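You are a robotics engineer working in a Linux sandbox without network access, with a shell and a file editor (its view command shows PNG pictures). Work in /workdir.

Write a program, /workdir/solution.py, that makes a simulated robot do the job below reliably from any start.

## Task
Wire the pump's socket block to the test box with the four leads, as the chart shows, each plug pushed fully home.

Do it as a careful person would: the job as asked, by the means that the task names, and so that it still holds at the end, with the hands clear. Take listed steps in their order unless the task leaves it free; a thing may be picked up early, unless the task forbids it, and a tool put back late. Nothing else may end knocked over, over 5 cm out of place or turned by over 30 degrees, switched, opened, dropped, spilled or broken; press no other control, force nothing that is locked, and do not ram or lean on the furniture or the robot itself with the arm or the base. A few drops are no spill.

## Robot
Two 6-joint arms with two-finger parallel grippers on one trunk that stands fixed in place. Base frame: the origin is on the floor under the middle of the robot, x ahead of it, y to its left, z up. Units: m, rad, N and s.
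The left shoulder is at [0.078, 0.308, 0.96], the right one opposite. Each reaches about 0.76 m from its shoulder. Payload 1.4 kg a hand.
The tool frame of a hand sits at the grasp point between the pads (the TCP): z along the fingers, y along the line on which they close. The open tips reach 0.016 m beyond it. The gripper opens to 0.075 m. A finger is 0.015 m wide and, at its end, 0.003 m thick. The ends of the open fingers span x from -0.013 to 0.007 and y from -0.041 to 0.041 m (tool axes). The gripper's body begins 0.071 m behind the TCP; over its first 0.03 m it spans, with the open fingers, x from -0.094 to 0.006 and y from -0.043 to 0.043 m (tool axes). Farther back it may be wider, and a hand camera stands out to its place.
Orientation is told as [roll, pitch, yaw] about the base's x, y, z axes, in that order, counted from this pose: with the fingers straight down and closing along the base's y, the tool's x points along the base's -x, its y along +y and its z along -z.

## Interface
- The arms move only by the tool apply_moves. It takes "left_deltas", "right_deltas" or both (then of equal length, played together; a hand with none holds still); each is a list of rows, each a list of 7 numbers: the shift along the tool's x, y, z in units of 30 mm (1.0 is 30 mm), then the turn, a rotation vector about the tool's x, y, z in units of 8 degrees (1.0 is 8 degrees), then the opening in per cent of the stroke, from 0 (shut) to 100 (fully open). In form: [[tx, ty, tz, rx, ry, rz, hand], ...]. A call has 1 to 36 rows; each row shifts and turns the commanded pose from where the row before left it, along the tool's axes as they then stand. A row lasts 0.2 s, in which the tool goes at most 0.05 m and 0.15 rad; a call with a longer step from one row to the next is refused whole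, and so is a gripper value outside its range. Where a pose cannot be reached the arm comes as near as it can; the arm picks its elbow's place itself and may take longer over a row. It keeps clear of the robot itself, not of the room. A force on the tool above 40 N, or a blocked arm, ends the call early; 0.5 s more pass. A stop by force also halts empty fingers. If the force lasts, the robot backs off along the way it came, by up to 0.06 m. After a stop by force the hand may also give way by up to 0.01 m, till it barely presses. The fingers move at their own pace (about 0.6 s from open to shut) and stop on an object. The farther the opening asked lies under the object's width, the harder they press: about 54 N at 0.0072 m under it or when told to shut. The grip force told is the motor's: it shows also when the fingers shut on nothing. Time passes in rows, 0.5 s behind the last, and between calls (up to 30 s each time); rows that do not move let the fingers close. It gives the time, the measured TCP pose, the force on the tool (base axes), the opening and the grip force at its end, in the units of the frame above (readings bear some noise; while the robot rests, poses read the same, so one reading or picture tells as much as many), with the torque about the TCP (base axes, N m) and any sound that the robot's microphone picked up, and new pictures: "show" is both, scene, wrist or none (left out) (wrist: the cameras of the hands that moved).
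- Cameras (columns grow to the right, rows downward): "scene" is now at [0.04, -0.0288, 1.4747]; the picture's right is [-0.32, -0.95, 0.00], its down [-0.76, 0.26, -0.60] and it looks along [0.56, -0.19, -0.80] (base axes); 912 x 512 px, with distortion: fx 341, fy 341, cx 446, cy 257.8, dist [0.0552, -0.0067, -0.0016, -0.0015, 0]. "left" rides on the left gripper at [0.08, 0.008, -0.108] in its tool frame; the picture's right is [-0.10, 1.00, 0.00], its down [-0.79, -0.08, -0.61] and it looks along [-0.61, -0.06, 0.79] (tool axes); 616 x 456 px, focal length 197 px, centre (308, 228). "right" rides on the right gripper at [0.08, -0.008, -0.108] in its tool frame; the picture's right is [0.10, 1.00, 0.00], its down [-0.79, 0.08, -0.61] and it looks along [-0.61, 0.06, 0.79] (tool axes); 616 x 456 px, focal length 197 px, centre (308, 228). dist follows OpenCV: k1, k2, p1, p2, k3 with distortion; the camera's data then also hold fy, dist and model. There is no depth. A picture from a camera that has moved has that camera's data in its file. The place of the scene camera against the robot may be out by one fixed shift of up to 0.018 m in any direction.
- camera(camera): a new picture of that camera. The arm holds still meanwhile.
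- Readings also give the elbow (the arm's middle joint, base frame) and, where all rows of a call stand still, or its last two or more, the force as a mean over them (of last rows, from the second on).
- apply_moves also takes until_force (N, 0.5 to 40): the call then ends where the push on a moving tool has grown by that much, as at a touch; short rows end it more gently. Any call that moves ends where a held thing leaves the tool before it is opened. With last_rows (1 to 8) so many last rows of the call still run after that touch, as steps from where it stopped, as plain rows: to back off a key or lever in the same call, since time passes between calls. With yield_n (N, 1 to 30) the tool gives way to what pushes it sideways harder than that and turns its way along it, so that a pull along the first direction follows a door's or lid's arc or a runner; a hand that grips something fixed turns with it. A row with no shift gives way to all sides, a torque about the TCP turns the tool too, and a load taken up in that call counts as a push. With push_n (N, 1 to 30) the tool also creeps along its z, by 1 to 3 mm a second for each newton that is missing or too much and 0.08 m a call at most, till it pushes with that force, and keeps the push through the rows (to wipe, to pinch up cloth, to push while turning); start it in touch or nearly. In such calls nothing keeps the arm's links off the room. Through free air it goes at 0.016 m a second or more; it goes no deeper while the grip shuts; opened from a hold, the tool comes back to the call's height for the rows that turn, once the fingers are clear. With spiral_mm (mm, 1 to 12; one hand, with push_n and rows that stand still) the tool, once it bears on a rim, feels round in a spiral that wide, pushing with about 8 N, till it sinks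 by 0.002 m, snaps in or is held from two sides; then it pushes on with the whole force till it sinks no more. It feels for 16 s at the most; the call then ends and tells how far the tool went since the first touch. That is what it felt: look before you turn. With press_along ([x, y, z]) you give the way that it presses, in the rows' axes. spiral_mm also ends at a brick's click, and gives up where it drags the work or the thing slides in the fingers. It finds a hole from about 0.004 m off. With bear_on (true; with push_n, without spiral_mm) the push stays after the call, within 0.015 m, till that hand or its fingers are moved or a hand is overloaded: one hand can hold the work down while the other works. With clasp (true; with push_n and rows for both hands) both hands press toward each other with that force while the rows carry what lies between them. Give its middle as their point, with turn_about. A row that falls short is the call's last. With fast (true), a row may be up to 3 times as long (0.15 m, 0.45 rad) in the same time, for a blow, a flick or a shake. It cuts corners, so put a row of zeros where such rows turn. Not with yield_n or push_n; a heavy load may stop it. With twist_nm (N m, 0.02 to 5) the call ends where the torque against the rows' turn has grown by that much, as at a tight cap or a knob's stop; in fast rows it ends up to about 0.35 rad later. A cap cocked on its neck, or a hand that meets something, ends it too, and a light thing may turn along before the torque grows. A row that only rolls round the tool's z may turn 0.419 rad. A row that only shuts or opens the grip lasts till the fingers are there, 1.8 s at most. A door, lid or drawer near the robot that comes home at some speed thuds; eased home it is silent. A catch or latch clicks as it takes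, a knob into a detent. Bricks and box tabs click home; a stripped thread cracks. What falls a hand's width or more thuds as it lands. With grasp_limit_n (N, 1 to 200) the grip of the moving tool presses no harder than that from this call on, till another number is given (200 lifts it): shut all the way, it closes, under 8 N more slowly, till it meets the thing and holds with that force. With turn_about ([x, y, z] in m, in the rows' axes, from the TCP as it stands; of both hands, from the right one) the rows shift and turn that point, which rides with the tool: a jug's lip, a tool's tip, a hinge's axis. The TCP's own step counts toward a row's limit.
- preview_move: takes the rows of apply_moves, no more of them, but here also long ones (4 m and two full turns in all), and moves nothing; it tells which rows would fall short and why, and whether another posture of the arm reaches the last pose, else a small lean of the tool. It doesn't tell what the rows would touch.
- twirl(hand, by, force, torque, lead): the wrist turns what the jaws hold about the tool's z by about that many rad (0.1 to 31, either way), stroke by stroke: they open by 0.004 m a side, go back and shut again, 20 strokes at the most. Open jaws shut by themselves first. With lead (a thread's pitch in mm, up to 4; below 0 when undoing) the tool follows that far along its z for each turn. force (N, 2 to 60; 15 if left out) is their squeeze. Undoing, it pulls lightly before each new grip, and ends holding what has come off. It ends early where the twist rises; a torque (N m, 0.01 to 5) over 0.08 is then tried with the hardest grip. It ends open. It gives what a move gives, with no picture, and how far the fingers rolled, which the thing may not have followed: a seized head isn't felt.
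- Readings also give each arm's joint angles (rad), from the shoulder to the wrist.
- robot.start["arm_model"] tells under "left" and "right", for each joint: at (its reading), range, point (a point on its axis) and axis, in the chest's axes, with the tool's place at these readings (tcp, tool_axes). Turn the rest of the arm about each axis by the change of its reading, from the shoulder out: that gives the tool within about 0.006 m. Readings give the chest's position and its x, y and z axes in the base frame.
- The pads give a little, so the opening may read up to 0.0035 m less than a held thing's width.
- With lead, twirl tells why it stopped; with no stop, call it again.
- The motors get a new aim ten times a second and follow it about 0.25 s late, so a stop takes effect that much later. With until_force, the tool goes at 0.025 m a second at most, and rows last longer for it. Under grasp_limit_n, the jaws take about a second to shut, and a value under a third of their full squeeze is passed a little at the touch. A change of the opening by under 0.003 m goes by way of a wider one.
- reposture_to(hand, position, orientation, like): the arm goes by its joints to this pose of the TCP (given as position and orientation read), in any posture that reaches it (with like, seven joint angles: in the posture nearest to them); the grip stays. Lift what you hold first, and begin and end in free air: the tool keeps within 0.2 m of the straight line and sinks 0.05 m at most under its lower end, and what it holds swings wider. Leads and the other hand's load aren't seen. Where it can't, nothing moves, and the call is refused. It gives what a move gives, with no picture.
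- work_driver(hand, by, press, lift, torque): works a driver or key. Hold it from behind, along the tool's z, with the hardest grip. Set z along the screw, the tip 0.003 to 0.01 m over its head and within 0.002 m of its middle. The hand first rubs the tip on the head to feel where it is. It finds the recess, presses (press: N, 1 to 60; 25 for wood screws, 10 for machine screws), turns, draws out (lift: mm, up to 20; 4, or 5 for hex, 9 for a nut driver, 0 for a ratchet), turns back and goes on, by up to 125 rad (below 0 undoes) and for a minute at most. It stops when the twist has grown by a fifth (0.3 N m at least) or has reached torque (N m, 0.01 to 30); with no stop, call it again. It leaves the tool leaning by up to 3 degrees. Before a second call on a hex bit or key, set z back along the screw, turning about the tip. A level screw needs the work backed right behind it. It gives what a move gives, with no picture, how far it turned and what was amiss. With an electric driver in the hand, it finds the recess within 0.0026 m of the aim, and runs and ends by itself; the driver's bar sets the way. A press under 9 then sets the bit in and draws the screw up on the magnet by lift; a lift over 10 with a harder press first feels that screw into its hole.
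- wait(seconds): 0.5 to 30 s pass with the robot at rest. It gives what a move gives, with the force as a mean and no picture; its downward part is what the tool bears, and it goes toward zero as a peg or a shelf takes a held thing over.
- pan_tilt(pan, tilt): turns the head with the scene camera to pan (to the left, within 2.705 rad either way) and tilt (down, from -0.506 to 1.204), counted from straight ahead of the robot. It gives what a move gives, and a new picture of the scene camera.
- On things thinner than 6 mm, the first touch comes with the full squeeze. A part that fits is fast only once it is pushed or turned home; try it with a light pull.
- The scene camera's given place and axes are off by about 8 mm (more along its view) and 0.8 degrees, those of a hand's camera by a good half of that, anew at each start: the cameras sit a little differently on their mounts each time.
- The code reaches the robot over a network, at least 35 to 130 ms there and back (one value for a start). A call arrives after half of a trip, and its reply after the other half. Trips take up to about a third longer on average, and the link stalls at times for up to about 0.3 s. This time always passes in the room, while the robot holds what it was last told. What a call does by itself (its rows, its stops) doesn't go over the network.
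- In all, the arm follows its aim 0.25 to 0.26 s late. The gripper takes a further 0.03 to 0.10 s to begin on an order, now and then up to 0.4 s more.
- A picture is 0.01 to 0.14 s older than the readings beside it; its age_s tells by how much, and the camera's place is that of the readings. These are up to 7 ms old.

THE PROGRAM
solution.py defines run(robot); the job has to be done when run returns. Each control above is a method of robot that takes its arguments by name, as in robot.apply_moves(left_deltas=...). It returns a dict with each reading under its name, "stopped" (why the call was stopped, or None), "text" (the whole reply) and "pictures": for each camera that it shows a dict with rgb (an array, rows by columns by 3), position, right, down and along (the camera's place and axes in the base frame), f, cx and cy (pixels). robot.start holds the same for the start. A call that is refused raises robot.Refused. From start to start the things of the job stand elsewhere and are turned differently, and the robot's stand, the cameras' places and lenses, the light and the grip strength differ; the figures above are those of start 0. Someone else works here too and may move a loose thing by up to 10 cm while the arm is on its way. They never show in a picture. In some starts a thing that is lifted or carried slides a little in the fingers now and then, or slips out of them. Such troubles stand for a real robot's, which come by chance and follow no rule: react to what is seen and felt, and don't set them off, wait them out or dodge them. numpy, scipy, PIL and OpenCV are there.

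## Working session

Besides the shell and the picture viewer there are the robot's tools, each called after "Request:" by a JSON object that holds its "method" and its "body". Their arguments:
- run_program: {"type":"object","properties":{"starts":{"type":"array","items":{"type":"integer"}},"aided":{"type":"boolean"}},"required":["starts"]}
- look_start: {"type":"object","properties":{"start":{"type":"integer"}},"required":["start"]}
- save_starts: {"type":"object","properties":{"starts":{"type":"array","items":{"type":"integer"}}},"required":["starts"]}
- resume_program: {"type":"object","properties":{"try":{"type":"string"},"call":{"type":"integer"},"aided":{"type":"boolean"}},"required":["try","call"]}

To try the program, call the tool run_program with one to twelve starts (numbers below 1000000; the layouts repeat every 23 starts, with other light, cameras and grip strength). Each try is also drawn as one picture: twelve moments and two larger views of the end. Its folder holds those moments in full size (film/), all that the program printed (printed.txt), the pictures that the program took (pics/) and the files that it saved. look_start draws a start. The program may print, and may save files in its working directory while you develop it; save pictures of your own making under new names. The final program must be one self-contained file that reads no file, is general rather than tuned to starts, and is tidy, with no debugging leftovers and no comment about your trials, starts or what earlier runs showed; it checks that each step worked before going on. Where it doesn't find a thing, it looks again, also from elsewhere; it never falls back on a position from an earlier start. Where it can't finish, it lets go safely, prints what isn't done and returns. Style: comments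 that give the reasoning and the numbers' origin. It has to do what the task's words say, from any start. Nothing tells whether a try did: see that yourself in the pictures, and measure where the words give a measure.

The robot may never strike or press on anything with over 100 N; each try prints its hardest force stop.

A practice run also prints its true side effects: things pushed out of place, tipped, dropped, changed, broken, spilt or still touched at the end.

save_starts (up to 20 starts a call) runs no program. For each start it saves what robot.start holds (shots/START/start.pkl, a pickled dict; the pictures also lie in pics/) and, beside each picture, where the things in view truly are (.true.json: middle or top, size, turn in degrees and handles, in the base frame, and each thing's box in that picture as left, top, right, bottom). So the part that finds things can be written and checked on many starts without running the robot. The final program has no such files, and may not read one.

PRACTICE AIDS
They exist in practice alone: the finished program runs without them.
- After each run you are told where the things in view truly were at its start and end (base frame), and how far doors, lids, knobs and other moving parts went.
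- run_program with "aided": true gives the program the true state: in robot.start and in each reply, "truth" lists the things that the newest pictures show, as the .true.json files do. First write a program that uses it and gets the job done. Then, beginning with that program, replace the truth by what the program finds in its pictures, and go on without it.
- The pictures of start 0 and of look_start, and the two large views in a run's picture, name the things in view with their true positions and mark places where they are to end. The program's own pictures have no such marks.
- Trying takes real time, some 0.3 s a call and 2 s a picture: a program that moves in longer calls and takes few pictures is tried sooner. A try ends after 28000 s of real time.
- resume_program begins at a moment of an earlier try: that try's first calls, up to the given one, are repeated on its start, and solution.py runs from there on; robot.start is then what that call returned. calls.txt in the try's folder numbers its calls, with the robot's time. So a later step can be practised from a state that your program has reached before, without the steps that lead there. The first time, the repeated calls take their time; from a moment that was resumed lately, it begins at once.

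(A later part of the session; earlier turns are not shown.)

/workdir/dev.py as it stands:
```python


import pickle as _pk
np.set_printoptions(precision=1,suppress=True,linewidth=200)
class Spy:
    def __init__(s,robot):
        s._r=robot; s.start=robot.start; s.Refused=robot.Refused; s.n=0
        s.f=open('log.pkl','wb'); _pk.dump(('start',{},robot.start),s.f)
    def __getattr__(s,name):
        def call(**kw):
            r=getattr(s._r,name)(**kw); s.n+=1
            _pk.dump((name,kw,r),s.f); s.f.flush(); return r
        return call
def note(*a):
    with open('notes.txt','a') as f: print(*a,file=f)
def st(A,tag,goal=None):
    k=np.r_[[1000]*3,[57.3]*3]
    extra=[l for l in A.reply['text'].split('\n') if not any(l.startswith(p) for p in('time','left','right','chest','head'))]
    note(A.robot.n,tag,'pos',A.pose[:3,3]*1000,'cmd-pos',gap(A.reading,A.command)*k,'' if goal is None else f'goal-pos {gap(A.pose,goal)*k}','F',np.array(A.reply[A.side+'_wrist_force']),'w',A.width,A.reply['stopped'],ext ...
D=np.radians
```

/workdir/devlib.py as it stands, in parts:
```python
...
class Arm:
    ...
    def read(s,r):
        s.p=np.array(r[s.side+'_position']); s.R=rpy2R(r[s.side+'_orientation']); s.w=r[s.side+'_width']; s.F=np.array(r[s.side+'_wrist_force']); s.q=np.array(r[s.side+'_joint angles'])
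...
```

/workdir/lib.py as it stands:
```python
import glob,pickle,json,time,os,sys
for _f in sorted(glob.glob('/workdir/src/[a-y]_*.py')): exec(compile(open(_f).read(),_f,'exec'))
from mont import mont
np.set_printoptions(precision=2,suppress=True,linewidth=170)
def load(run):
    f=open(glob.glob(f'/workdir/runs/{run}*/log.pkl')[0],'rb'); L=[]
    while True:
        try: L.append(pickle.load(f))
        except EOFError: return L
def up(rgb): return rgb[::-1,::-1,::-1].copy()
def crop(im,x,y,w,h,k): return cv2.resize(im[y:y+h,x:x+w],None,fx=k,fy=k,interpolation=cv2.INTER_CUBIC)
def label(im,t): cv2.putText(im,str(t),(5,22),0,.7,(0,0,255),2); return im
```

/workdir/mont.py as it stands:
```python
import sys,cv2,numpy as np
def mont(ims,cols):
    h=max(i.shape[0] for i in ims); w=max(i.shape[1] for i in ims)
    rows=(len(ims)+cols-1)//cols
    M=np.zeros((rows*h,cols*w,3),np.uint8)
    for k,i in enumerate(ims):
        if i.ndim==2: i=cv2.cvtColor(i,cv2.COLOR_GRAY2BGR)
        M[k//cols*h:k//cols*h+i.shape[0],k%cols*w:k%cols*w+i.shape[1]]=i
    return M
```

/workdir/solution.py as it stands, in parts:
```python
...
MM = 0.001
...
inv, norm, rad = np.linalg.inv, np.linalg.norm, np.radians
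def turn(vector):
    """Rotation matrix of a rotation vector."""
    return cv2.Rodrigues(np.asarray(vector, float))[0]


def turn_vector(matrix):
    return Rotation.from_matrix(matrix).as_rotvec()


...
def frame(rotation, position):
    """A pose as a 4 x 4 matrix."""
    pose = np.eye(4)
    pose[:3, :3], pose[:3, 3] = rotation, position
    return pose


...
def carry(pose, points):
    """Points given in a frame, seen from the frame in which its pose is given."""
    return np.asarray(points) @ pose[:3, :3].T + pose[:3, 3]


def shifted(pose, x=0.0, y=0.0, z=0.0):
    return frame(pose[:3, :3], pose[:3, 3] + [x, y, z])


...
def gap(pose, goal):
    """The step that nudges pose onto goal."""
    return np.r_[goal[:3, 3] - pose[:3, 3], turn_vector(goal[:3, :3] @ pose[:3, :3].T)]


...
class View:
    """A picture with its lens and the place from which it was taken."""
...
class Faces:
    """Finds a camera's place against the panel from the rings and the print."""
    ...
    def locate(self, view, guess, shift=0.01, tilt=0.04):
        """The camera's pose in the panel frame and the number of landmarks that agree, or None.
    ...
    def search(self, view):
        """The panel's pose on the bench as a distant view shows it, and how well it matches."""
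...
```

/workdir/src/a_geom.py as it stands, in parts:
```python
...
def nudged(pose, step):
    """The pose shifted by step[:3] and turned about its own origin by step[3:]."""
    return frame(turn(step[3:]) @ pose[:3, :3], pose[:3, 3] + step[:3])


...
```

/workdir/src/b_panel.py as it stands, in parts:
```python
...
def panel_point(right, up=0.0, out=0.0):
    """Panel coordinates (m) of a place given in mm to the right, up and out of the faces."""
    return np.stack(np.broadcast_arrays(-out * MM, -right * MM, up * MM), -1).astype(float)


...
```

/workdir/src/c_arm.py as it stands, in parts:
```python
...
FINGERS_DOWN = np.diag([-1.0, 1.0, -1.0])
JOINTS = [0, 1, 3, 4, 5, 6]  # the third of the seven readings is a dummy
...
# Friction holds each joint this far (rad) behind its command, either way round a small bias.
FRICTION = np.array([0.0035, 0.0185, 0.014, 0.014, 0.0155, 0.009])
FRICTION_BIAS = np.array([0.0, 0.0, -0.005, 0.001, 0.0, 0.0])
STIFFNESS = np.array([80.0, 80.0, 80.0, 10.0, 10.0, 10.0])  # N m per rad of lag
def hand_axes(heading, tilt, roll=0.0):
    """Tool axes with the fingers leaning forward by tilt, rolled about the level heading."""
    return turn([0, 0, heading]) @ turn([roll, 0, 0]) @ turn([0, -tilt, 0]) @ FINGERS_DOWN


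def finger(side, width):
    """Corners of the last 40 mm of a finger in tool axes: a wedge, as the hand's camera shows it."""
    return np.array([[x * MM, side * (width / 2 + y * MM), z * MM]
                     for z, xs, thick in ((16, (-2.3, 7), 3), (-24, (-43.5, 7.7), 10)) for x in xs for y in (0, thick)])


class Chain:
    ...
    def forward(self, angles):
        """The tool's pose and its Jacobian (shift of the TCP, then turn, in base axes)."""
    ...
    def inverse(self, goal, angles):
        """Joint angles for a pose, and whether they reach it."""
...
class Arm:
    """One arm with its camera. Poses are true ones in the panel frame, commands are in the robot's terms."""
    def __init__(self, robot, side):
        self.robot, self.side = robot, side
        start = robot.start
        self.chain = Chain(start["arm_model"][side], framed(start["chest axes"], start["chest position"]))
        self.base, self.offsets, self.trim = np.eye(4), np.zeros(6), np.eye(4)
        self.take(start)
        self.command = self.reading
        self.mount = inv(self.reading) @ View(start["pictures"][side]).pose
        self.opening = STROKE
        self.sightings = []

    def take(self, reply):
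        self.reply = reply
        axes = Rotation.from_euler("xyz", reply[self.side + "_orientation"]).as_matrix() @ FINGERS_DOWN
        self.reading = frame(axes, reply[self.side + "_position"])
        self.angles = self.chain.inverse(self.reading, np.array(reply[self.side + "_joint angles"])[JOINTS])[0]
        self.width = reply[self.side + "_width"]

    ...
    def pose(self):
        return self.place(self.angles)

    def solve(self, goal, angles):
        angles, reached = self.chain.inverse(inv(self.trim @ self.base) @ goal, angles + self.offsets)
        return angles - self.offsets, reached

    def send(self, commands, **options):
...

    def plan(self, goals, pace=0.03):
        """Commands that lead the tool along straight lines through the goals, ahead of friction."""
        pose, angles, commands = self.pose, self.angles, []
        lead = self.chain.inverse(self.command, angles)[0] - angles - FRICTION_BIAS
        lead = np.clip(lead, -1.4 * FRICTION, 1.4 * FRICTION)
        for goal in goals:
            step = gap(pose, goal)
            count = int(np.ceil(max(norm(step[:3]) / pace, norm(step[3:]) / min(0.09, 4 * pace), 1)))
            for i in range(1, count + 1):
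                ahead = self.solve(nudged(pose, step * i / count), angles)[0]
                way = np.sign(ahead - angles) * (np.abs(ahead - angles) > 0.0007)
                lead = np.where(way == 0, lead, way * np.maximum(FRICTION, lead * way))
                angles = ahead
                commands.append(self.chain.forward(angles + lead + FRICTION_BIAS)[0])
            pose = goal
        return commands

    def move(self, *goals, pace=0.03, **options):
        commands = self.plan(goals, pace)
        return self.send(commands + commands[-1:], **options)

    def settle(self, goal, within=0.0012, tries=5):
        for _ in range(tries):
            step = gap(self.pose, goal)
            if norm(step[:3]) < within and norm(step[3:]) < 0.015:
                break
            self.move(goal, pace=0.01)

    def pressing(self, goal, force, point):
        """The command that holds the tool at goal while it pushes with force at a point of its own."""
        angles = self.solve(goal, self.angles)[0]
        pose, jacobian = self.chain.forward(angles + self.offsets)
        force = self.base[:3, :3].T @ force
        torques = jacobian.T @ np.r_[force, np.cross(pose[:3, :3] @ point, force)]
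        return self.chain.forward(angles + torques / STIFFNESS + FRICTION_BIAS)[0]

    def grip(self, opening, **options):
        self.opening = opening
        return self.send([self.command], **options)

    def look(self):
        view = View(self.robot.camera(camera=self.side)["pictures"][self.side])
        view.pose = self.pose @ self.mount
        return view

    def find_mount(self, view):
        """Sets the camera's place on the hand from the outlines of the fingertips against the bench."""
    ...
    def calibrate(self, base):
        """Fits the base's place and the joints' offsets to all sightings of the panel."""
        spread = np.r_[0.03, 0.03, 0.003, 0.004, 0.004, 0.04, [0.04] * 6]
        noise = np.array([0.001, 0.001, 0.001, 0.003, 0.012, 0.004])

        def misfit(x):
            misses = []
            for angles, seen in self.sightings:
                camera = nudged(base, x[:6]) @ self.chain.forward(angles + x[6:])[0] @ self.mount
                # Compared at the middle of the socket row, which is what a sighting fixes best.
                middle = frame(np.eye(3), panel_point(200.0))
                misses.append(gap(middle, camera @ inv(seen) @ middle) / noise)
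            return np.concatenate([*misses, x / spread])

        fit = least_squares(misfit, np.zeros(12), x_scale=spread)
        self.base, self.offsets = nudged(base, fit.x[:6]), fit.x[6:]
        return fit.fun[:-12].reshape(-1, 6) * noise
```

```bash
cd /workdir && python3 - <<'EOF'
s=open('src/c_arm.py').read()
s=s.replace('''FRICTION = np.array([0.0035, 0.0185, 0.014, 0.014, 0.0155, 0.009])
''','''PLAY = np.array([0.002, 0.001, 0.001, 0.002, 0.003, 0.0])  # the link trails the motor's reading by this
FRICTION = np.array([0.0035, 0.0185, 0.014, 0.014, 0.0155, 0.009]) + PLAY
''')
s=s.replace('''        self.take(start)
        self.command = self.reading
''','''        self.command = None
        self.take(start)
''')
s=s.replace('''        self.angles = self.chain.inverse(self.reading, np.array(reply[self.side + "_joint angles"])[JOINTS])[0]
''','''        if self.command is None or reply["stopped"]:  # a stop puts the command where the tool is
            self.command = self.reading
        motors = self.chain.inverse(self.reading, np.array(reply[self.side + "_joint angles"])[JOINTS])[0]
        lead = self.chain.inverse(self.command, motors)[0] - motors - FRICTION_BIAS
        self.angles = motors - PLAY * np.clip(2 * lead / FRICTION, -1, 1)
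''')
s=s.replace('''                self.command = self.reading
                break''','''                break''')
s=s.replace("side * (width / 2 + y * MM)","side * (width / 2 + (y + 0.2) * MM)")
open('src/c_arm.py','w').write(s)
EOF
cat > exp_head.py <<'EOF'
K6=np.r_[[1000]*3,[57.3]*3]
def calib(robot,F,P,side):
    s,yc=(1,0.) if side=='left' else (-1,-.40)
    A=Arm(robot,side); A.base=inv(P)
    def at(x,y,z,h,t,r): return frame(hand_axes(s*D(h),D(t),s*D(r)),[x,yc+s*y,z])
    A.move(shifted(at(-.15,-.08,.10,0,0,0),z=.1),at(-.15,-.08,.05,0,-5,0))
    A.mount=A.find_mount(A.look())[0]
    for g in [at(-.14,-.10,.10,0,25,0),at(-.12,-.2,.06,10,20,-25),at(-.07,-.24,.03,0,45,-15),at(-.09,0,.04,-5,45,15),at(-.14,.06,.10,-25,25,0)]:
        A.move(g); v=A.look(); r=F.locate(v,v.pose,.03,.06)
        if r[1]>=9: A.sightings.append((A.angles,r[0])); res=A.calibrate(inv(P))
    note(res*K6,A.offsets*1000,inv(A.base)[:3,3]*1000)
    return A
PT=np.array([.4955,.133,.7845])
def truth(A,name='green plug'):
    r=A.robot.camera(camera='scene'); out=[]
    for x in r['truth']:
        if x['name']==name:
            out.append((np.array(x['centre'])-PT,D(x['yaw']+90),x['tilt'],x['foot_top_z']))
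    return out
def held(A,tag):
    for c,h,t,ft in truth(A):
        if c[2]>-.03: note('      ',tag,'plug',c*1000,round(np.degrees(h),1),t,ft,'tcp',A.pose[:3,3]*1000,'tilt',round(np.degrees(np.arcsin(A.pose[0,2])),1),A.width)
EOF
cat > exp8.py <<'EOF'
def run(robot):
    robot=Spy(robot); F=Faces()
    P,score=F.search(View(robot.start['pictures']['scene']))
    A=calib(robot,F,P,'left')
    c,h,_,_=max(truth(A),key=lambda t:t[0][1]); fw=turn([0,0,h])[:,0]
    R=hand_axes(h,D(44)); p=c-fw*(.012+.006); p[2]=-.0445+.0163
    A.opening=.034
    for dz in (.12,.06):
        A.move(frame(R,p+[0,0,dz])); A.look()
    A.move(frame(R,p+[0,0,.015]),pace=.01); A.look()
    for dz in (.004,0,-.004):
        g=frame(R,p+[0,0,dz]); A.move(g,pace=.003); st(A,'down',g)
    A.look(); A.grip(0); st(A,'shut'); A.look()
    A.move(shifted(A.pose,z=.06),pace=.01); held(A,'up'); A.look()
    R=hand_axes(0,D(44))
    A.move(frame(R,[-.10,.10,.03]),frame(R,[-.10,-.044,.02]))
    def see():
        v=A.look(); pose,n=F.locate(v,v.pose); note('see',n,gap(v.pose,pose)*K6); A.trim=pose@inv(v.pose)@A.trim
    g=frame(R,[-.056,-.044,.0093]); A.move(g,pace=.01); see(); A.settle(g); held(A,'before'); see()
    for dy,dz in ((0,0),(0,.003),(.002,-.002),(0,-.0035)):
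        g=frame(R,[-.054,-.044+dy,.0093+dz]); A.move(g,pace=.003); A.settle(g)
        g=frame(R,[-.046,-.044+dy,.0093+dz]); A.move(g,pace=.002); st(A,'near',g); held(A,'near')
        t0=A.reply['time']
        r=A.send([A.command]*2,push_n=20,spiral_mm=5,press_along=(A.pose[:3,:3].T@[1,0,0]).tolist()); A.command=A.reading
        note('dt',r['time']-t0); st(A,'spiral'); held(A,'after'); A.look()
        for f in (5,10,15,20):
            g=frame(R,A.pose[:3,3]); A.send([A.pressing(g,np.array([-f,0,0.]),np.zeros(3))]*2)
            if A.pose[0,3]<-.045: break
        A.move(frame(R,[-.06,-.044,.0093])); st(A,'out'); held(A,'out'); see()
EOF
cat src/[a-c]_*.py dev.py exp_head.py exp8.py > solution.py
```

```text
(no output)
```

Request:
{"method": "run_program", "body": {"starts": [0], "aided": true}}

```text
start 0: the program ran to its end; ended at 153 s after 96 calls; force stops 0; side effects: run green lead a is still touched; picture: runs/010_start0/film.png
truly, at the start (base frame, m): green test lead middle [0.453, 0.199, 0.743]; green plug middle [0.579, 0.242, 0.747], turned -82.0 degrees; green plug middle [0.587, 0.189, 0.747], turned -83.0 degrees; red test lead middle [0.407, -0.533, 0.743]; red plug middle [0.54, -0.524, 0.747], turned -98.0 degrees; red plug middle [0.532, -0.577, 0.747], turned -98.0 degrees; blue test lead middle [0.435, 0.299, 0.744]; blue plug middle [0.518, 0.405, 0.747], turned -51.0 degrees; blue plug middle [0.552, 0.362, 0.747], turned -54.0 degrees; yellow test lead middle [0.571, -0.403, 0.743]; yellow plug middle [0.697, -0.36, 0.747], turned -83.0 degrees; yellow plug middle [0.704, -0.414, 0.747], turned -83.0 degrees
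truly, at the end (base frame, m): green test lead middle [0.434, 0.168, 0.752]; green plug middle [0.469, 0.093, 0.775], turned -88.0 degrees; green plug middle [0.586, 0.189, 0.747], turned -85.0 degrees; red test lead middle [0.407, -0.533, 0.743]; red plug middle [0.54, -0.524, 0.747], turned -98.0 degrees; red plug middle [0.532, -0.577, 0.747], turned -98.0 degrees; blue test lead middle [0.444, 0.29, 0.744]; blue plug middle [0.518, 0.405, 0.747], turned -41.0 degrees; blue plug middle [0.552, 0.363, 0.747], turned -53.0 degrees; yellow test lead middle [0.571, -0.403, 0.743]; yellow plug middle [0.697, -0.36, 0.747], turned -83.0 degrees; yellow plug middle [0.704, -0.414, 0.747], turned -83.0 degrees; hook-up chart middle [0.87, 0.026, 0.928], turned -92.0 degrees
```

```bash
cd /workdir && cat runs/010_start0/notes.txt
```

```text
[[-0.6 -0.9  0.4  0.2  0.2  0.2]
 [ 0.1 -2.7 -0.   0.   0.6  0.1]
 [ 2.5 -3.2 -0.7 -0.3  0.7 -0.2]
 [-0.   3.1 -0.2 -0.2 -0.1 -0. ]
 [-2.   3.6 -0.1  0.1  0.4  0. ]] [-10.   -2.2  39.9  -2.  -28.2  63.6] [476.3 135.3 776. ]
20 down pos [ 64.6 107.9 -24.5] cmd-pos [-2.1 -0.2 -8.   0.2  0.1  0.2] goal-pos [ 1.1 -1.4  0.3 -0.2 -0.1 -0.5] F [-0.1  0.1  3.1] w 0.0345 None []
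21 down pos [ 67.6 105.9 -26.6] cmd-pos [ 4.9 -4.6 -3.2 -0.4 -0.7 -1.3] goal-pos [-2.   0.6 -1.6  0.1  0.2 -0.1] F [-4.8  1.   2.5] w 0.0345 None []
22 down pos [ 68.8 105.2 -27. ] cmd-pos [ -7.4  -1.6 -15.3   0.1   1.3  -0.9] goal-pos [-3.2  1.3 -5.2  0.2  0.6  0.4] F [-0.8 -0.4  6.1] w 0.0345 None []
24 shut pos [ 69.4 104.6 -27.3] cmd-pos [ -8.   -1.1 -15.    0.2   1.6  -0.7]  F [0.6 0.9 4.6] w 0.0122 None []
       up plug [ 82.5 113.   20.5] 6.0 88 [0.796, 0.814] tcp [ 69.2 104.7  30. ] tilt 44.1 0.0122
see 17 [-1.1 -2.5  0.4  0.2 -0.  -0. ]
       before plug [-37.5 -42.    0.5] -1.0 88 [0.776, 0.794] tcp [-55.1 -43.7   9.9] tilt 44.1 0.0122
see 19 [ 0.6  0.7  0.1  0.  -0.1  0. ]
37 near pos [-47.1 -44.5   7.2] cmd-pos [ 1.8 -0.1 -4.1  0.4  1.  -0.5] goal-pos [ 1.1  0.5  2.1  0.1 -0.3  0.1] F [-3.7  2.7  0.5] w 0.0122 None []
       near plug [-30.5 -44.   -3.5] -1.0 87 [0.772, 0.791] tcp [-47.1 -44.5   7.2] tilt 43.7 0.0122
dt 18.9
39 spiral pos [-33.6 -42.4  -7.4] cmd-pos [0. 0. 0. 0. 0. 0.]  F [-8.1 -3.6  3.7] w 0.0122 None ['the left tool went since the first touch: [0.0046, -0.0001, -0.0044]']
       after plug [-24.5 -44.  -25.5] -9.0 70 [0.742, 0.776] tcp [-33.6 -42.4  -7.4] tilt 27.2 0.0122
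46 out pos [-39.8 -38.2 -11. ] cmd-pos [-25.6  -1.   22.6  -0.1   3.8   0.3]  F [-1.6 -2.7 -5. ] w 0.0122 None []
       out plug [-26.5 -39.  -22.5] 0.0 91 [0.753, 0.771] tcp [-39.8 -38.2 -11. ] tilt 47.7 0.0122
see 16 [-4.5 -0.7 -1.1  0.1  0.6 -0.6]
55 near pos [-43.8 -39.9 -12.1] cmd-pos [  2.1 -15.2  40.1  -3.6   1.    0.4] goal-pos [-2.2 -4.1 24.4 -1.2  1.8  1.2] F [-9.5  1.1 -6.1] w 0.0123 None []
       near plug [-26.5 -41.  -21.5] -1.0 90 [0.754, 0.771] tcp [-43.8 -39.9 -12.1] tilt 45.8 0.0123
dt 17.299999999999997
57 spiral pos [-46.8 -41.3 -14.5] cmd-pos [0. 0. 0. 0. 0. 0.]  F [ 0.  -1.3 -0.9] w 0.0122 stopped in row 2 (left hand): the arm was blocked; the commanded pose is now the measured one ['the left tool went since the first touch: [0.0004, 0.0016, -0.0003]', 'stops so far: 1', 'stopped in row 2 (left hand): the arm was blocked; the commanded pose is now the measured one']
       after plug [-26.5 -40.  -23.5] -4.0 87 [0.752, 0.771] tcp [-46.8 -41.3 -14.5] tilt 41.4 0.0122
61 out pos [-58.3 -43.   13.5] cmd-pos [-5.6  1.4 -1.   0.6  0.7  0.4]  F [ 3.5 -1.2 -2. ] w 0.0122 None ['stops so far: 1']
       out plug [-37.5 -38.    6.5] 1.0 90 [0.783, 0.799] tcp [-58.3 -43.   13.5] tilt 44.6 0.0122
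see 18 [ 3.8  2.2  0.8  0.2 -0.4  0.7]
67 near pos [-42.9 -39.9   9. ] cmd-pos [-2.8 -1.9 -7.3  0.6  1.8 -0.6] goal-pos [-3.1 -2.1 -1.7  0.2  0.3  0. ] F [-3.7  2.3  1.3] w 0.0122 None ['stops so far: 1']
       near plug [-26.5 -43.    0.5] 0.0 90 [0.776, 0.793] tcp [-42.9 -39.9   9. ] tilt 44.3 0.0122
dt 6.799999999999997
69 spiral pos [-30.3 -41.5   9.9] cmd-pos [0. 0. 0. 0. 0. 0.]  F [ 1.3 -1.3  0.6] w 0.0119 stopped in row 2 (left hand): it sank and bears again, or is held from two sides; the commanded pose is now the measured one ['the left tool went since the first touch: [0.0108, 0.0005, 0.0006]', 'stops so far: 1', 'stopped in row 2 (left hand): it sank and bears again, or is held from two sides; the commanded pose is now the measured one']
       after plug [-14.5 -42.    0.5] -2.0 90 [0.776, 0.794] tcp [-30.3 -41.5   9.9] tilt 38.7 0.0119
76 out pos [-70.2 -47.3   3.9] cmd-pos [ 6.2  5.5  9.2 -0.1 -1.6  1.7]  F [ 3.7 -2.8 -2.2] w 0.0118 None ['stops so far: 2']
       out plug [-52.5 -48.   -5.5] -1.0 88 [0.769, 0.789] tcp [-70.2 -47.3   3.9] tilt 42.5 0.0118
see 17 [ 0.6 -0.5  1.1 -0.1  0.2  0. ]
85 near pos [-49.7 -50.1   3.9] cmd-pos [10.3  1.5  1.2 -0.3 -1.1  0.3] goal-pos [ 3.7  6.1  1.9  0.5 -0.7  1.1] F [-3.8  1.2  1.6] w 0.0118 None ['stops so far: 2']
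       near plug [-32.5 -52.   -5.5] -1.0 89 [0.77, 0.788] tcp [-49.7 -50.1   3.9] tilt 43.3 0.0118
dt 18.900000000000006
87 spiral pos [-34.2 -47.9  -9.4] cmd-pos [0. 0. 0. 0. 0. 0.]  F [-5.8 -5.9  0.2] w 0.0118 None ['the left tool went since the first touch: [0.0041, 0.0004, -0.006]', 'stops so far: 2']
       after plug [-24.5 -53.  -26.5] -13.0 73 [0.742, 0.775] tcp [-34.2 -47.9  -9.4] tilt 27.3 0.0118
94 out pos [-40.1 -36.1   0.7] cmd-pos [-24.2  -4.1  11.2  -0.3   4.4   0. ]  F [-1.2 -2.7 -3.3] w 0.0119 None ['stops so far: 2']
       out plug [-26.5 -40.   -9.5] 1.0 94 [0.765, 0.786] tcp [-40.1 -36.1   0.7] tilt 48.6 0.0119
see 17 [-4.  -2.1 -1.3 -0.1  0.4 -0.9]
```

```bash
cd /workdir && sed -n 66,76p runs/010_start0/calls.txt | cut -c1-150; cat > exp9.py <<'EOF'
def run(robot):
    pic=robot.start['pictures']
    import pickle
    st0=pickle.load(open('/workdir/shots/0/start.pkl','rb')) if 0 else None
    note(list(robot.start.keys()), list(pic.keys()))
EOF
cat src/[a-c]_*.py dev.py exp_head.py exp9.py > solution.py
```

```text
66 104.8 s apply_moves
67 106.4 s apply_moves
68 106.5 s camera
69 113.2 s apply_moves
70 113.2 s camera
71 113.3 s camera
72 114.2 s apply_moves
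73 115.2 s apply_moves
74 116.1 s apply_moves
75 117.6 s apply_moves
76 118.6 s apply_moves
```

Request:
{"method": "resume_program", "body": {"try": "010_start0", "call": 69, "aided": true}}

```text
start 0: the program ran to its end; ended at 124 s after 0 calls; force stops 0; side effects: run green lead a is still touched; picture: runs/011_start0/film.png
truly, at the start (base frame, m): green test lead middle [0.453, 0.199, 0.743]; green plug middle [0.579, 0.242, 0.747], turned -82.0 degrees; green plug middle [0.587, 0.189, 0.747], turned -83.0 degrees; red test lead middle [0.407, -0.533, 0.743]; red plug middle [0.54, -0.524, 0.747], turned -98.0 degrees; red plug middle [0.532, -0.577, 0.747], turned -98.0 degrees; blue test lead middle [0.435, 0.299, 0.744]; blue plug middle [0.518, 0.405, 0.747], turned -51.0 degrees; blue plug middle [0.552, 0.362, 0.747], turned -54.0 degrees; yellow test lead middle [0.571, -0.403, 0.743]; yellow plug middle [0.697, -0.36, 0.747], turned -83.0 degrees; yellow plug middle [0.704, -0.414, 0.747], turned -83.0 degrees
truly, at the end (base frame, m): green test lead middle [0.434, 0.167, 0.75]; green plug middle [0.47, 0.086, 0.758], turned -100.0 degrees; red test lead middle [0.407, -0.533, 0.743]; red plug middle [0.54, -0.524, 0.747], turned -98.0 degrees; red plug middle [0.532, -0.577, 0.747], turned -98.0 degrees; blue test lead middle [0.443, 0.291, 0.744]; blue plug middle [0.518, 0.405, 0.747], turned -42.0 degrees; blue plug middle [0.552, 0.363, 0.747], turned -53.0 degrees; yellow test lead middle [0.571, -0.403, 0.743]; yellow plug middle [0.697, -0.36, 0.747], turned -83.0 degrees; yellow plug middle [0.704, -0.414, 0.747], turned -83.0 degrees; hook-up chart middle [0.87, 0.026, 0.928], turned -92.0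 degrees
```

```bash
cd /workdir
cat > t16.py <<'EOF'
from lib import *
k=np.r_[[1000]*3,[57.3]*3]
data=pickle.load(open('v/poses.pkl','rb'))
st=pickle.load(open('shots/0/start.pkl','rb'))
class R: pass
for run,(res,am) in data.items():
  rb=R(); rb.start=pickle.load(open(f'shots/{run[9:]}/start.pkl','rb')) if int(run[9:])<40 else None
  if rb.start is None: continue
  for side in ('left','right'):
    A=Arm(rb,side); Mf,e=A.find_mount(View(rb.start['pictures'][side])); print(run,side,'finger',gap(A.mount,Mf)*k,e)
    S=[]
    for x in res:
        if x[0]!=side or x[1]<10: continue
        T=frame(Rotation.from_euler('xyz',x[10]).as_matrix()@FINGERS_DOWN,x[9]); a=A.chain.inverse(T,np.array(x[3])[JOINTS])[0]
        S.append((a,x[4]))
    base=inv(frame(np.eye(3),[.4955,.133,.7845]))
    for ms in (.0005,.01):
        spread = np.r_[0.03, 0.03, 0.003, 0.004, 0.004, 0.04, [0.04] * 6,[ms]*3,[.008]*3]
        noise = np.array([0.001, 0.001, 0.001, 0.003, 0.012, 0.004])
        def misfit(x):
            ms=[]
            for a,seen in S:
                cam=nudged(base,x[:6])@A.chain.forward(a+x[6:12])[0]@nudged(Mf,x[12:18])
                mid=frame(np.eye(3),panel_point(200.))
                ms.append(gap(mid,cam@inv(seen)@mid)/noise)
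            return np.concatenate([*ms,x/spread])
        f=least_squares(misfit,np.zeros(18),x_scale=spread)
        print('  ',len(S),'off',f.x[6:12]*1000,'M',f.x[12:]*k,inv(nudged(base,f.x[:6]))[:3,3]*1000,(f.fun[:-18].reshape(-1,6)*noise*k).std(0))
EOF
python3 t16.py
```

```text
004_start0 left finger [ 8.86  3.25 -5.34  0.34 -0.4   0.25] 0.06546598937615528
   24 off [ -1.82 -16.44  19.22  18.59 -33.66  49.16] M [-0.74  0.06 -0.48 -0.46 -0.26 -0.35] [480.31 130.98 790.84] [1.14 1.64 0.74 0.18 0.25 0.16]
   24 off [ -1.62 -16.4   22.59  15.77 -33.04  53.22] M [-3.86  0.81 -1.28 -0.41 -0.16 -0.13] [482.16 131.47 791.36] [1.23 1.45 0.77 0.17 0.25 0.15]
004_start0 right finger [-0.7  -0.21  4.36  0.04 -0.73 -0.2 ] 0.0799001009354565
   30 off [ -6.78   3.18  11.74 -31.61  -0.52 -30.13] M [-0.33 -0.04 -1.32  0.44  0.04  0.04] [496.53 126.81 782.61] [0.73 1.29 0.6  0.16 0.32 0.14]
   30 off [ -7.64   1.36  18.44 -35.72  -0.5  -28.44] M [-1.23 -0.39 -4.58  0.47  0.2  -0.06] [494.91 125.71 784.04] [0.68 1.06 0.64 0.16 0.32 0.14]
004_start23 left finger [-0.84  0.58 -4.84  0.79  0.58  0.69] 0.1068273674139735
   24 off [ -1.18 -18.14  25.54  14.86 -28.53  61.6 ] M [-0.51 -0.18 -0.34 -0.77 -0.83  0.12] [481.07 131.16 790.17] [1.18 1.54 0.64 0.16 0.25 0.15]
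   24 off [ -0.88 -19.36  28.79  12.96 -28.47  57.48] M [-2.61 -1.17 -0.88 -0.79 -0.77 -0.13] [482.16 131.02 790.81] [1.23 1.42 0.68 0.15 0.26 0.15]
004_start23 right finger [ 2.22 -3.83  3.48 -0.07 -0.37 -0.38] 0.10296497766881302
   30 off [ -7.24   2.76  12.77 -32.3   -1.81 -33.09] M [-0.43 -0.01 -1.19  0.45  0.19  0.02] [496.   126.66 782.37] [0.71 1.3  0.6  0.15 0.26 0.14]
   30 off [ -7.88   1.05  19.22 -36.37  -1.88 -31.56] M [-1.93 -0.28 -4.05  0.47  0.35 -0.07] [495.02 125.8  783.74] [0.68 1.1  0.63 0.15 0.26 0.13]
```

```bash
cd /workdir && python3 - <<'EOF'
from lib import *
L=load('010_start0')
idx=[i for i,(n,kw,r) in enumerate(L) if n=='camera' and kw['camera']=='left']
print(idx)
ims=[]
for i in idx[6:]:
    im=up(L[i][2]['pictures']['left']['rgb'])
    im=crop(im,238,170,140,110,4.4); im=(255*(im/255.)**.7).astype(np.uint8)
    ims.append(label(im,i))
cv2.imwrite('v/a.png',mont(ims[:12],3))
EOF
```

```text
[2, 4, 6, 8, 10, 12, 15, 17, 19, 23, 25, 28, 31, 35, 41, 48, 59, 63, 71, 78, 89, 96]
```

View /workdir/v/a.png

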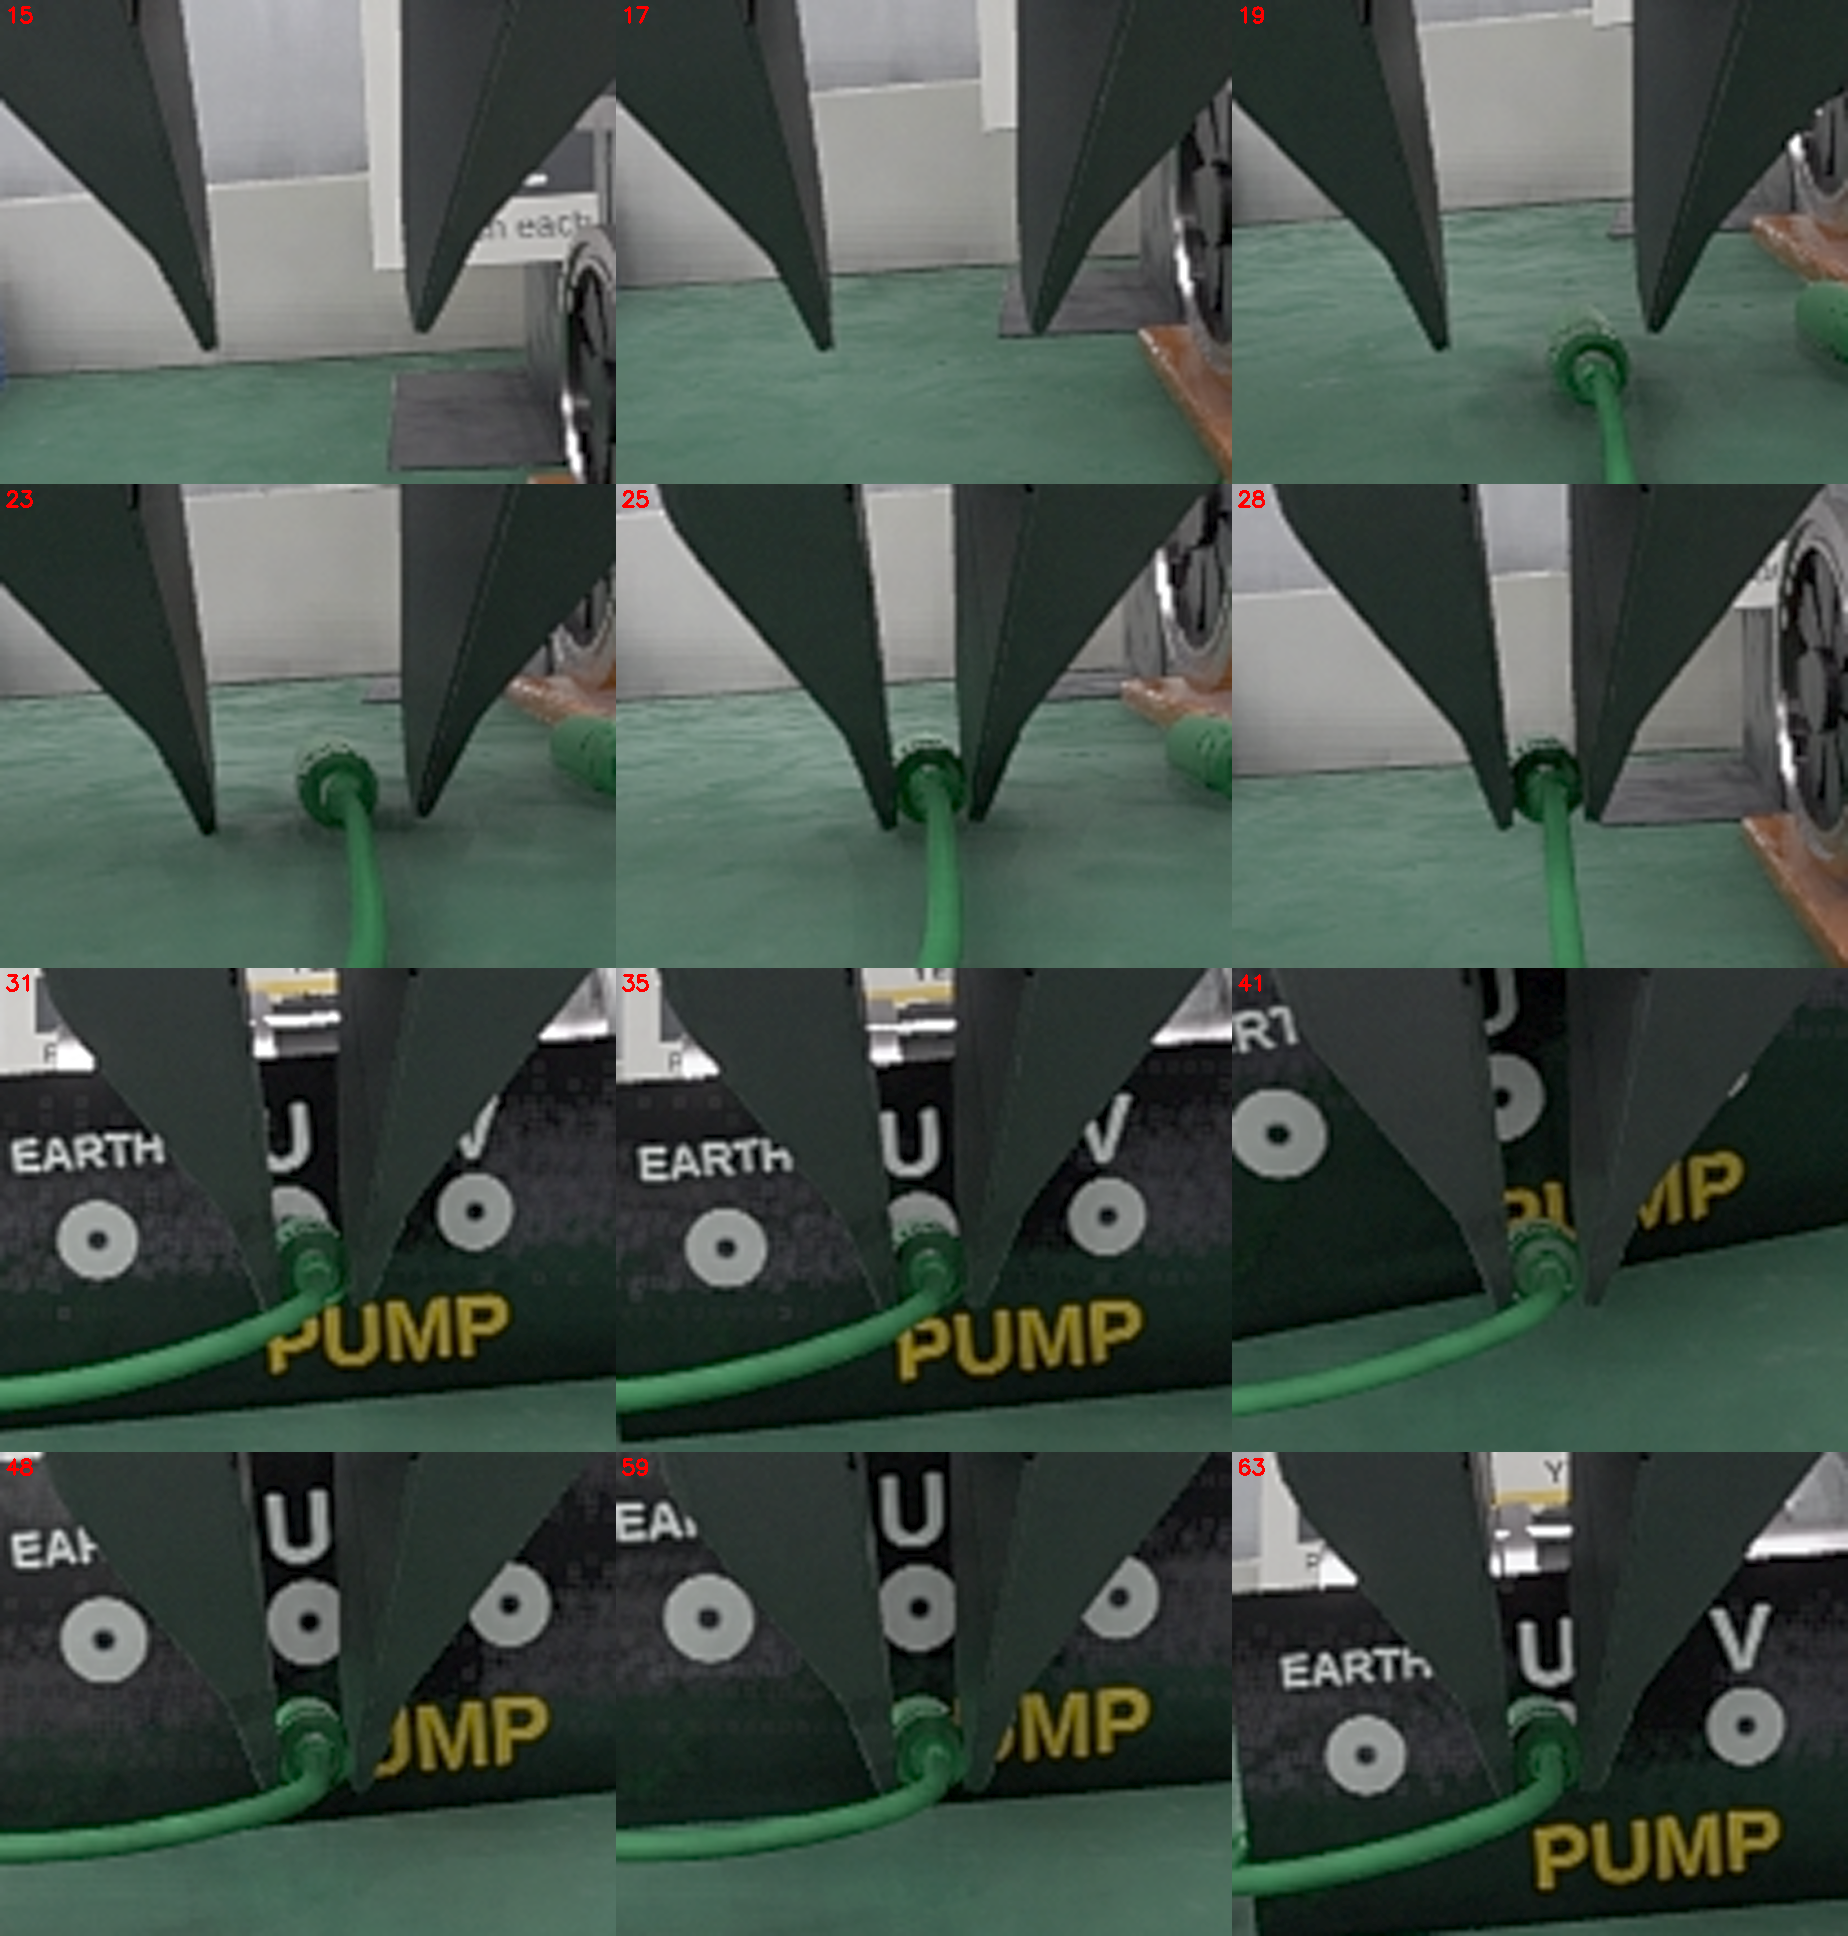

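```bash
cd /workdir && python3 - <<'EOF'
s=open('src/c_arm.py').read()
a=s.index("    def plan(self"); b=s.index("    def settle(")
s=s[:a]+'''    def plan(self, goals, pace, push):
        """Commands that lead the tool along straight lines through the goals, ahead of friction.

        The joints are springs. To push without turning the hand, each is led by the lag that its
        share of the force needs; push is (force in the panel frame, its point in tool axes).
        """
        pose, angles, commands = self.pose, self.angles, []
        first, last = self.load, np.zeros(6) if push is None else self.lag(goals[-1], *push)
        lead = self.chain.inverse(self.command, angles + first)[0] - angles - FRICTION_BIAS - first
        lead = np.clip(lead, -1.4 * FRICTION, 1.4 * FRICTION)
        path = []
        for goal in goals:
            step = gap(pose, goal)
            count = int(np.ceil(max(norm(step[:3]) / pace, norm(step[3:]) / min(0.09, 4 * pace), 1)))
            path += [nudged(pose, step * i / count) for i in range(1, count + 1)]
            pose = goal
        path += [pose] * (int(np.abs(last - first).max() / 0.04) - len(path))
        for i, pose in enumerate(path, 1):
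            ahead = self.solve(pose, angles)[0]
            way = np.sign(ahead - angles) * (np.abs(ahead - angles) > 0.0007)
            lead = np.where(way == 0, lead, way * np.maximum(FRICTION, lead * way))
            angles = ahead
            commands.append(self.chain.forward(angles + lead + FRICTION_BIAS + first + (last - first) * i / len(path))[0])
        self.load = last
        return commands

    def lag(self, goal, force, point):
        pose, jacobian = self.chain.forward(self.solve(goal, self.angles)[0] + self.offsets)
        force = self.base[:3, :3].T @ force
        return jacobian.T @ np.r_[force, np.cross(pose[:3, :3] @ point, force)] / STIFFNESS

    def move(self, *goals, pace=0.03, push=None, **options):
        commands = self.plan(goals, pace, push)
        return self.send(commands + commands[-1:], **options)

'''+s[b:]
a=s.index("    def pressing("); b=s.index("    def grip(")
s=s[:a]+s[b:]
s=s.replace('''            self.command = self.reading
        motors''','''            self.command, self.load = self.reading, np.zeros(6)
        motors''')
s=s.replace("spread = np.r_[0.03, 0.03, 0.003, 0.004, 0.004, 0.04, [0.04] * 6]","spread = np.r_[0.03, 0.03, 0.006, 0.01, 0.01, 0.04, [0.04] * 6]")
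open('src/c_arm.py','w').write(s)
EOF
cat > exp9.py <<'EOF'
def run(robot):
    robot=Spy(robot); F=Faces(); rng=np.random.default_rng(1)
    P,score=F.search(View(robot.start['pictures']['scene']))
    A=calib(robot,F,P,'left')
    c,h,_,_=max(truth(A),key=lambda t:t[0][1]); fw=turn([0,0,h])[:,0]
    R=hand_axes(h,D(44)); p=c-fw*(.012+.006); p[2]=-.0445+.0163
    A.opening=.034
    A.move(frame(R,p+[0,0,.06])); A.move(frame(R,p+[0,0,.015]),pace=.01)
    g=frame(R,p+[0,0,-.002]); A.move(g,pace=.003); st(A,'down',g)
    A.grip(0); st(A,'shut')
    A.move(shifted(A.pose,z=.06),pace=.01); held(A,'up')
    R=hand_axes(0,D(44))
    A.move(frame(R,[-.10,.10,.03]),frame(R,[-.10,-.044,.02]))
    S=np.array([0,-.044,0]); tip=R.T@[.0436,0,-.0094]
    def see(tag):
        v=A.look(); pose,n=F.locate(v,v.pose); A.trim=pose@inv(v.pose)@A.trim
        t=(carry(A.pose,tip)-S)*1000
        note('   ',tag,n,(gap(v.pose,pose)*K6)[:3],'tip',t,'rot',turn_vector(A.pose[:3,:3]@R.T)*57.3); return t
    def at(x,y,z): return frame(R,S+np.array([x,y,z])*MM-R@tip)
    def push(f): return np.array([f,0,0.]),tip
    A.move(at(-12,0,0),pace=.01); see('first'); held(A,'before')
    A.move(at(-8,0,6),pace=.003); A.move(at(0,0,6),pace=.002); A.move(at(0,0,6),push=push(2)); x0=see('touch')[0]; held(A,'touch')
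    tip=tip-R.T@[x0*MM,0,0]
    for y in (0,0,1,-1,2,-2,0,0):
        A.move(at(-5,y,5),pace=.004); A.move(at(0,y,5),pace=.002); A.move(at(0,y,5),push=push(2)); see(f'y {y} start')
        for z in (0,-5):
            A.move(at(0,y,z),pace=.001,push=push(2)); t=see(f'  z {z}')
        A.move(at(0,y,0),pace=.001,push=push(2)); t=see(f'  back')
        A.move(at(t[0]-4,*t[1:]),pace=.002); 
    for i in range(14):
        y,z=rng.uniform(-2,2,2)
        A.move(at(-10,y,z),pace=.004); A.move(at(0,y,z),pace=.002); A.move(at(1,y,z),push=push(3)); t=see(f'poke {y:.1f} {z:.1f}')
        if t[0]>1.5 and i>8:
            for f in (6,9,12,15,18):
                A.move(at(t[0]+1,*t[1:]),push=push(f)); t[0]=see(f'f {f}')[0]; st(A,'')
            held(A,'home'); A.move(at(*t)); see('relax'); A.grip(.03); held(A,'released')
            A.move(at(-20,t[1],40),pace=.005); A.look()
            A.move(frame(hand_axes(0,D(10)),[-.05,-.044,.05])); A.look()
            A.move(frame(hand_axes(0,D(-10)),[-.09,-.044,.05])); A.look()
            A.move(frame(hand_axes(D(-50),D(10)),[-.06,.0,.03])); A.look()
            return
        A.move(at(-4,*t[1:]),pace=.002)
EOF
cat src/[a-c]_*.py dev.py exp_head.py exp9.py > solution.py
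```

```text
(no output)
```

Request:
{"method": "run_program", "body": {"starts": [0], "aided": true}}

```text
start 0: the program ran to its end; ended at 223 s after 193 calls; force stops 0; side effects: none; picture: runs/012_start0/film.png
truly, at the start (base frame, m): green test lead middle [0.453, 0.199, 0.743]; green plug middle [0.579, 0.242, 0.747], turned -82.0 degrees; green plug middle [0.587, 0.189, 0.747], turned -83.0 degrees; red test lead middle [0.407, -0.533, 0.743]; red plug middle [0.54, -0.524, 0.747], turned -98.0 degrees; red plug middle [0.532, -0.577, 0.747], turned -98.0 degrees; blue test lead middle [0.435, 0.299, 0.744]; blue plug middle [0.518, 0.405, 0.747], turned -51.0 degrees; blue plug middle [0.552, 0.362, 0.747], turned -54.0 degrees; yellow test lead middle [0.571, -0.403, 0.743]; yellow plug middle [0.697, -0.36, 0.747], turned -83.0 degrees; yellow plug middle [0.704, -0.414, 0.747], turned -83.0 degrees
truly, at the end (base frame, m): green test lead middle [0.436, 0.166, 0.752]; green plug middle [0.483, 0.09, 0.784], turned -90.0 degrees; green plug middle [0.586, 0.188, 0.747], turned -84.0 degrees; red test lead middle [0.407, -0.533, 0.743]; red plug middle [0.54, -0.524, 0.747], turned -98.0 degrees; red plug middle [0.532, -0.577, 0.747], turned -98.0 degrees; blue test lead middle [0.445, 0.289, 0.744]; blue plug middle [0.518, 0.405, 0.747], turned -45.0 degrees; blue plug middle [0.552, 0.363, 0.747], turned -52.0 degrees; yellow test lead middle [0.571, -0.403, 0.743]; yellow plug middle [0.697, -0.36, 0.747], turned -83.0 degrees; yellow plug middle [0.704, -0.414, 0.747], turned -83.0 degrees; hook-up chart middle [0.87, 0.026, 0.928], turned -92.0 degrees
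```

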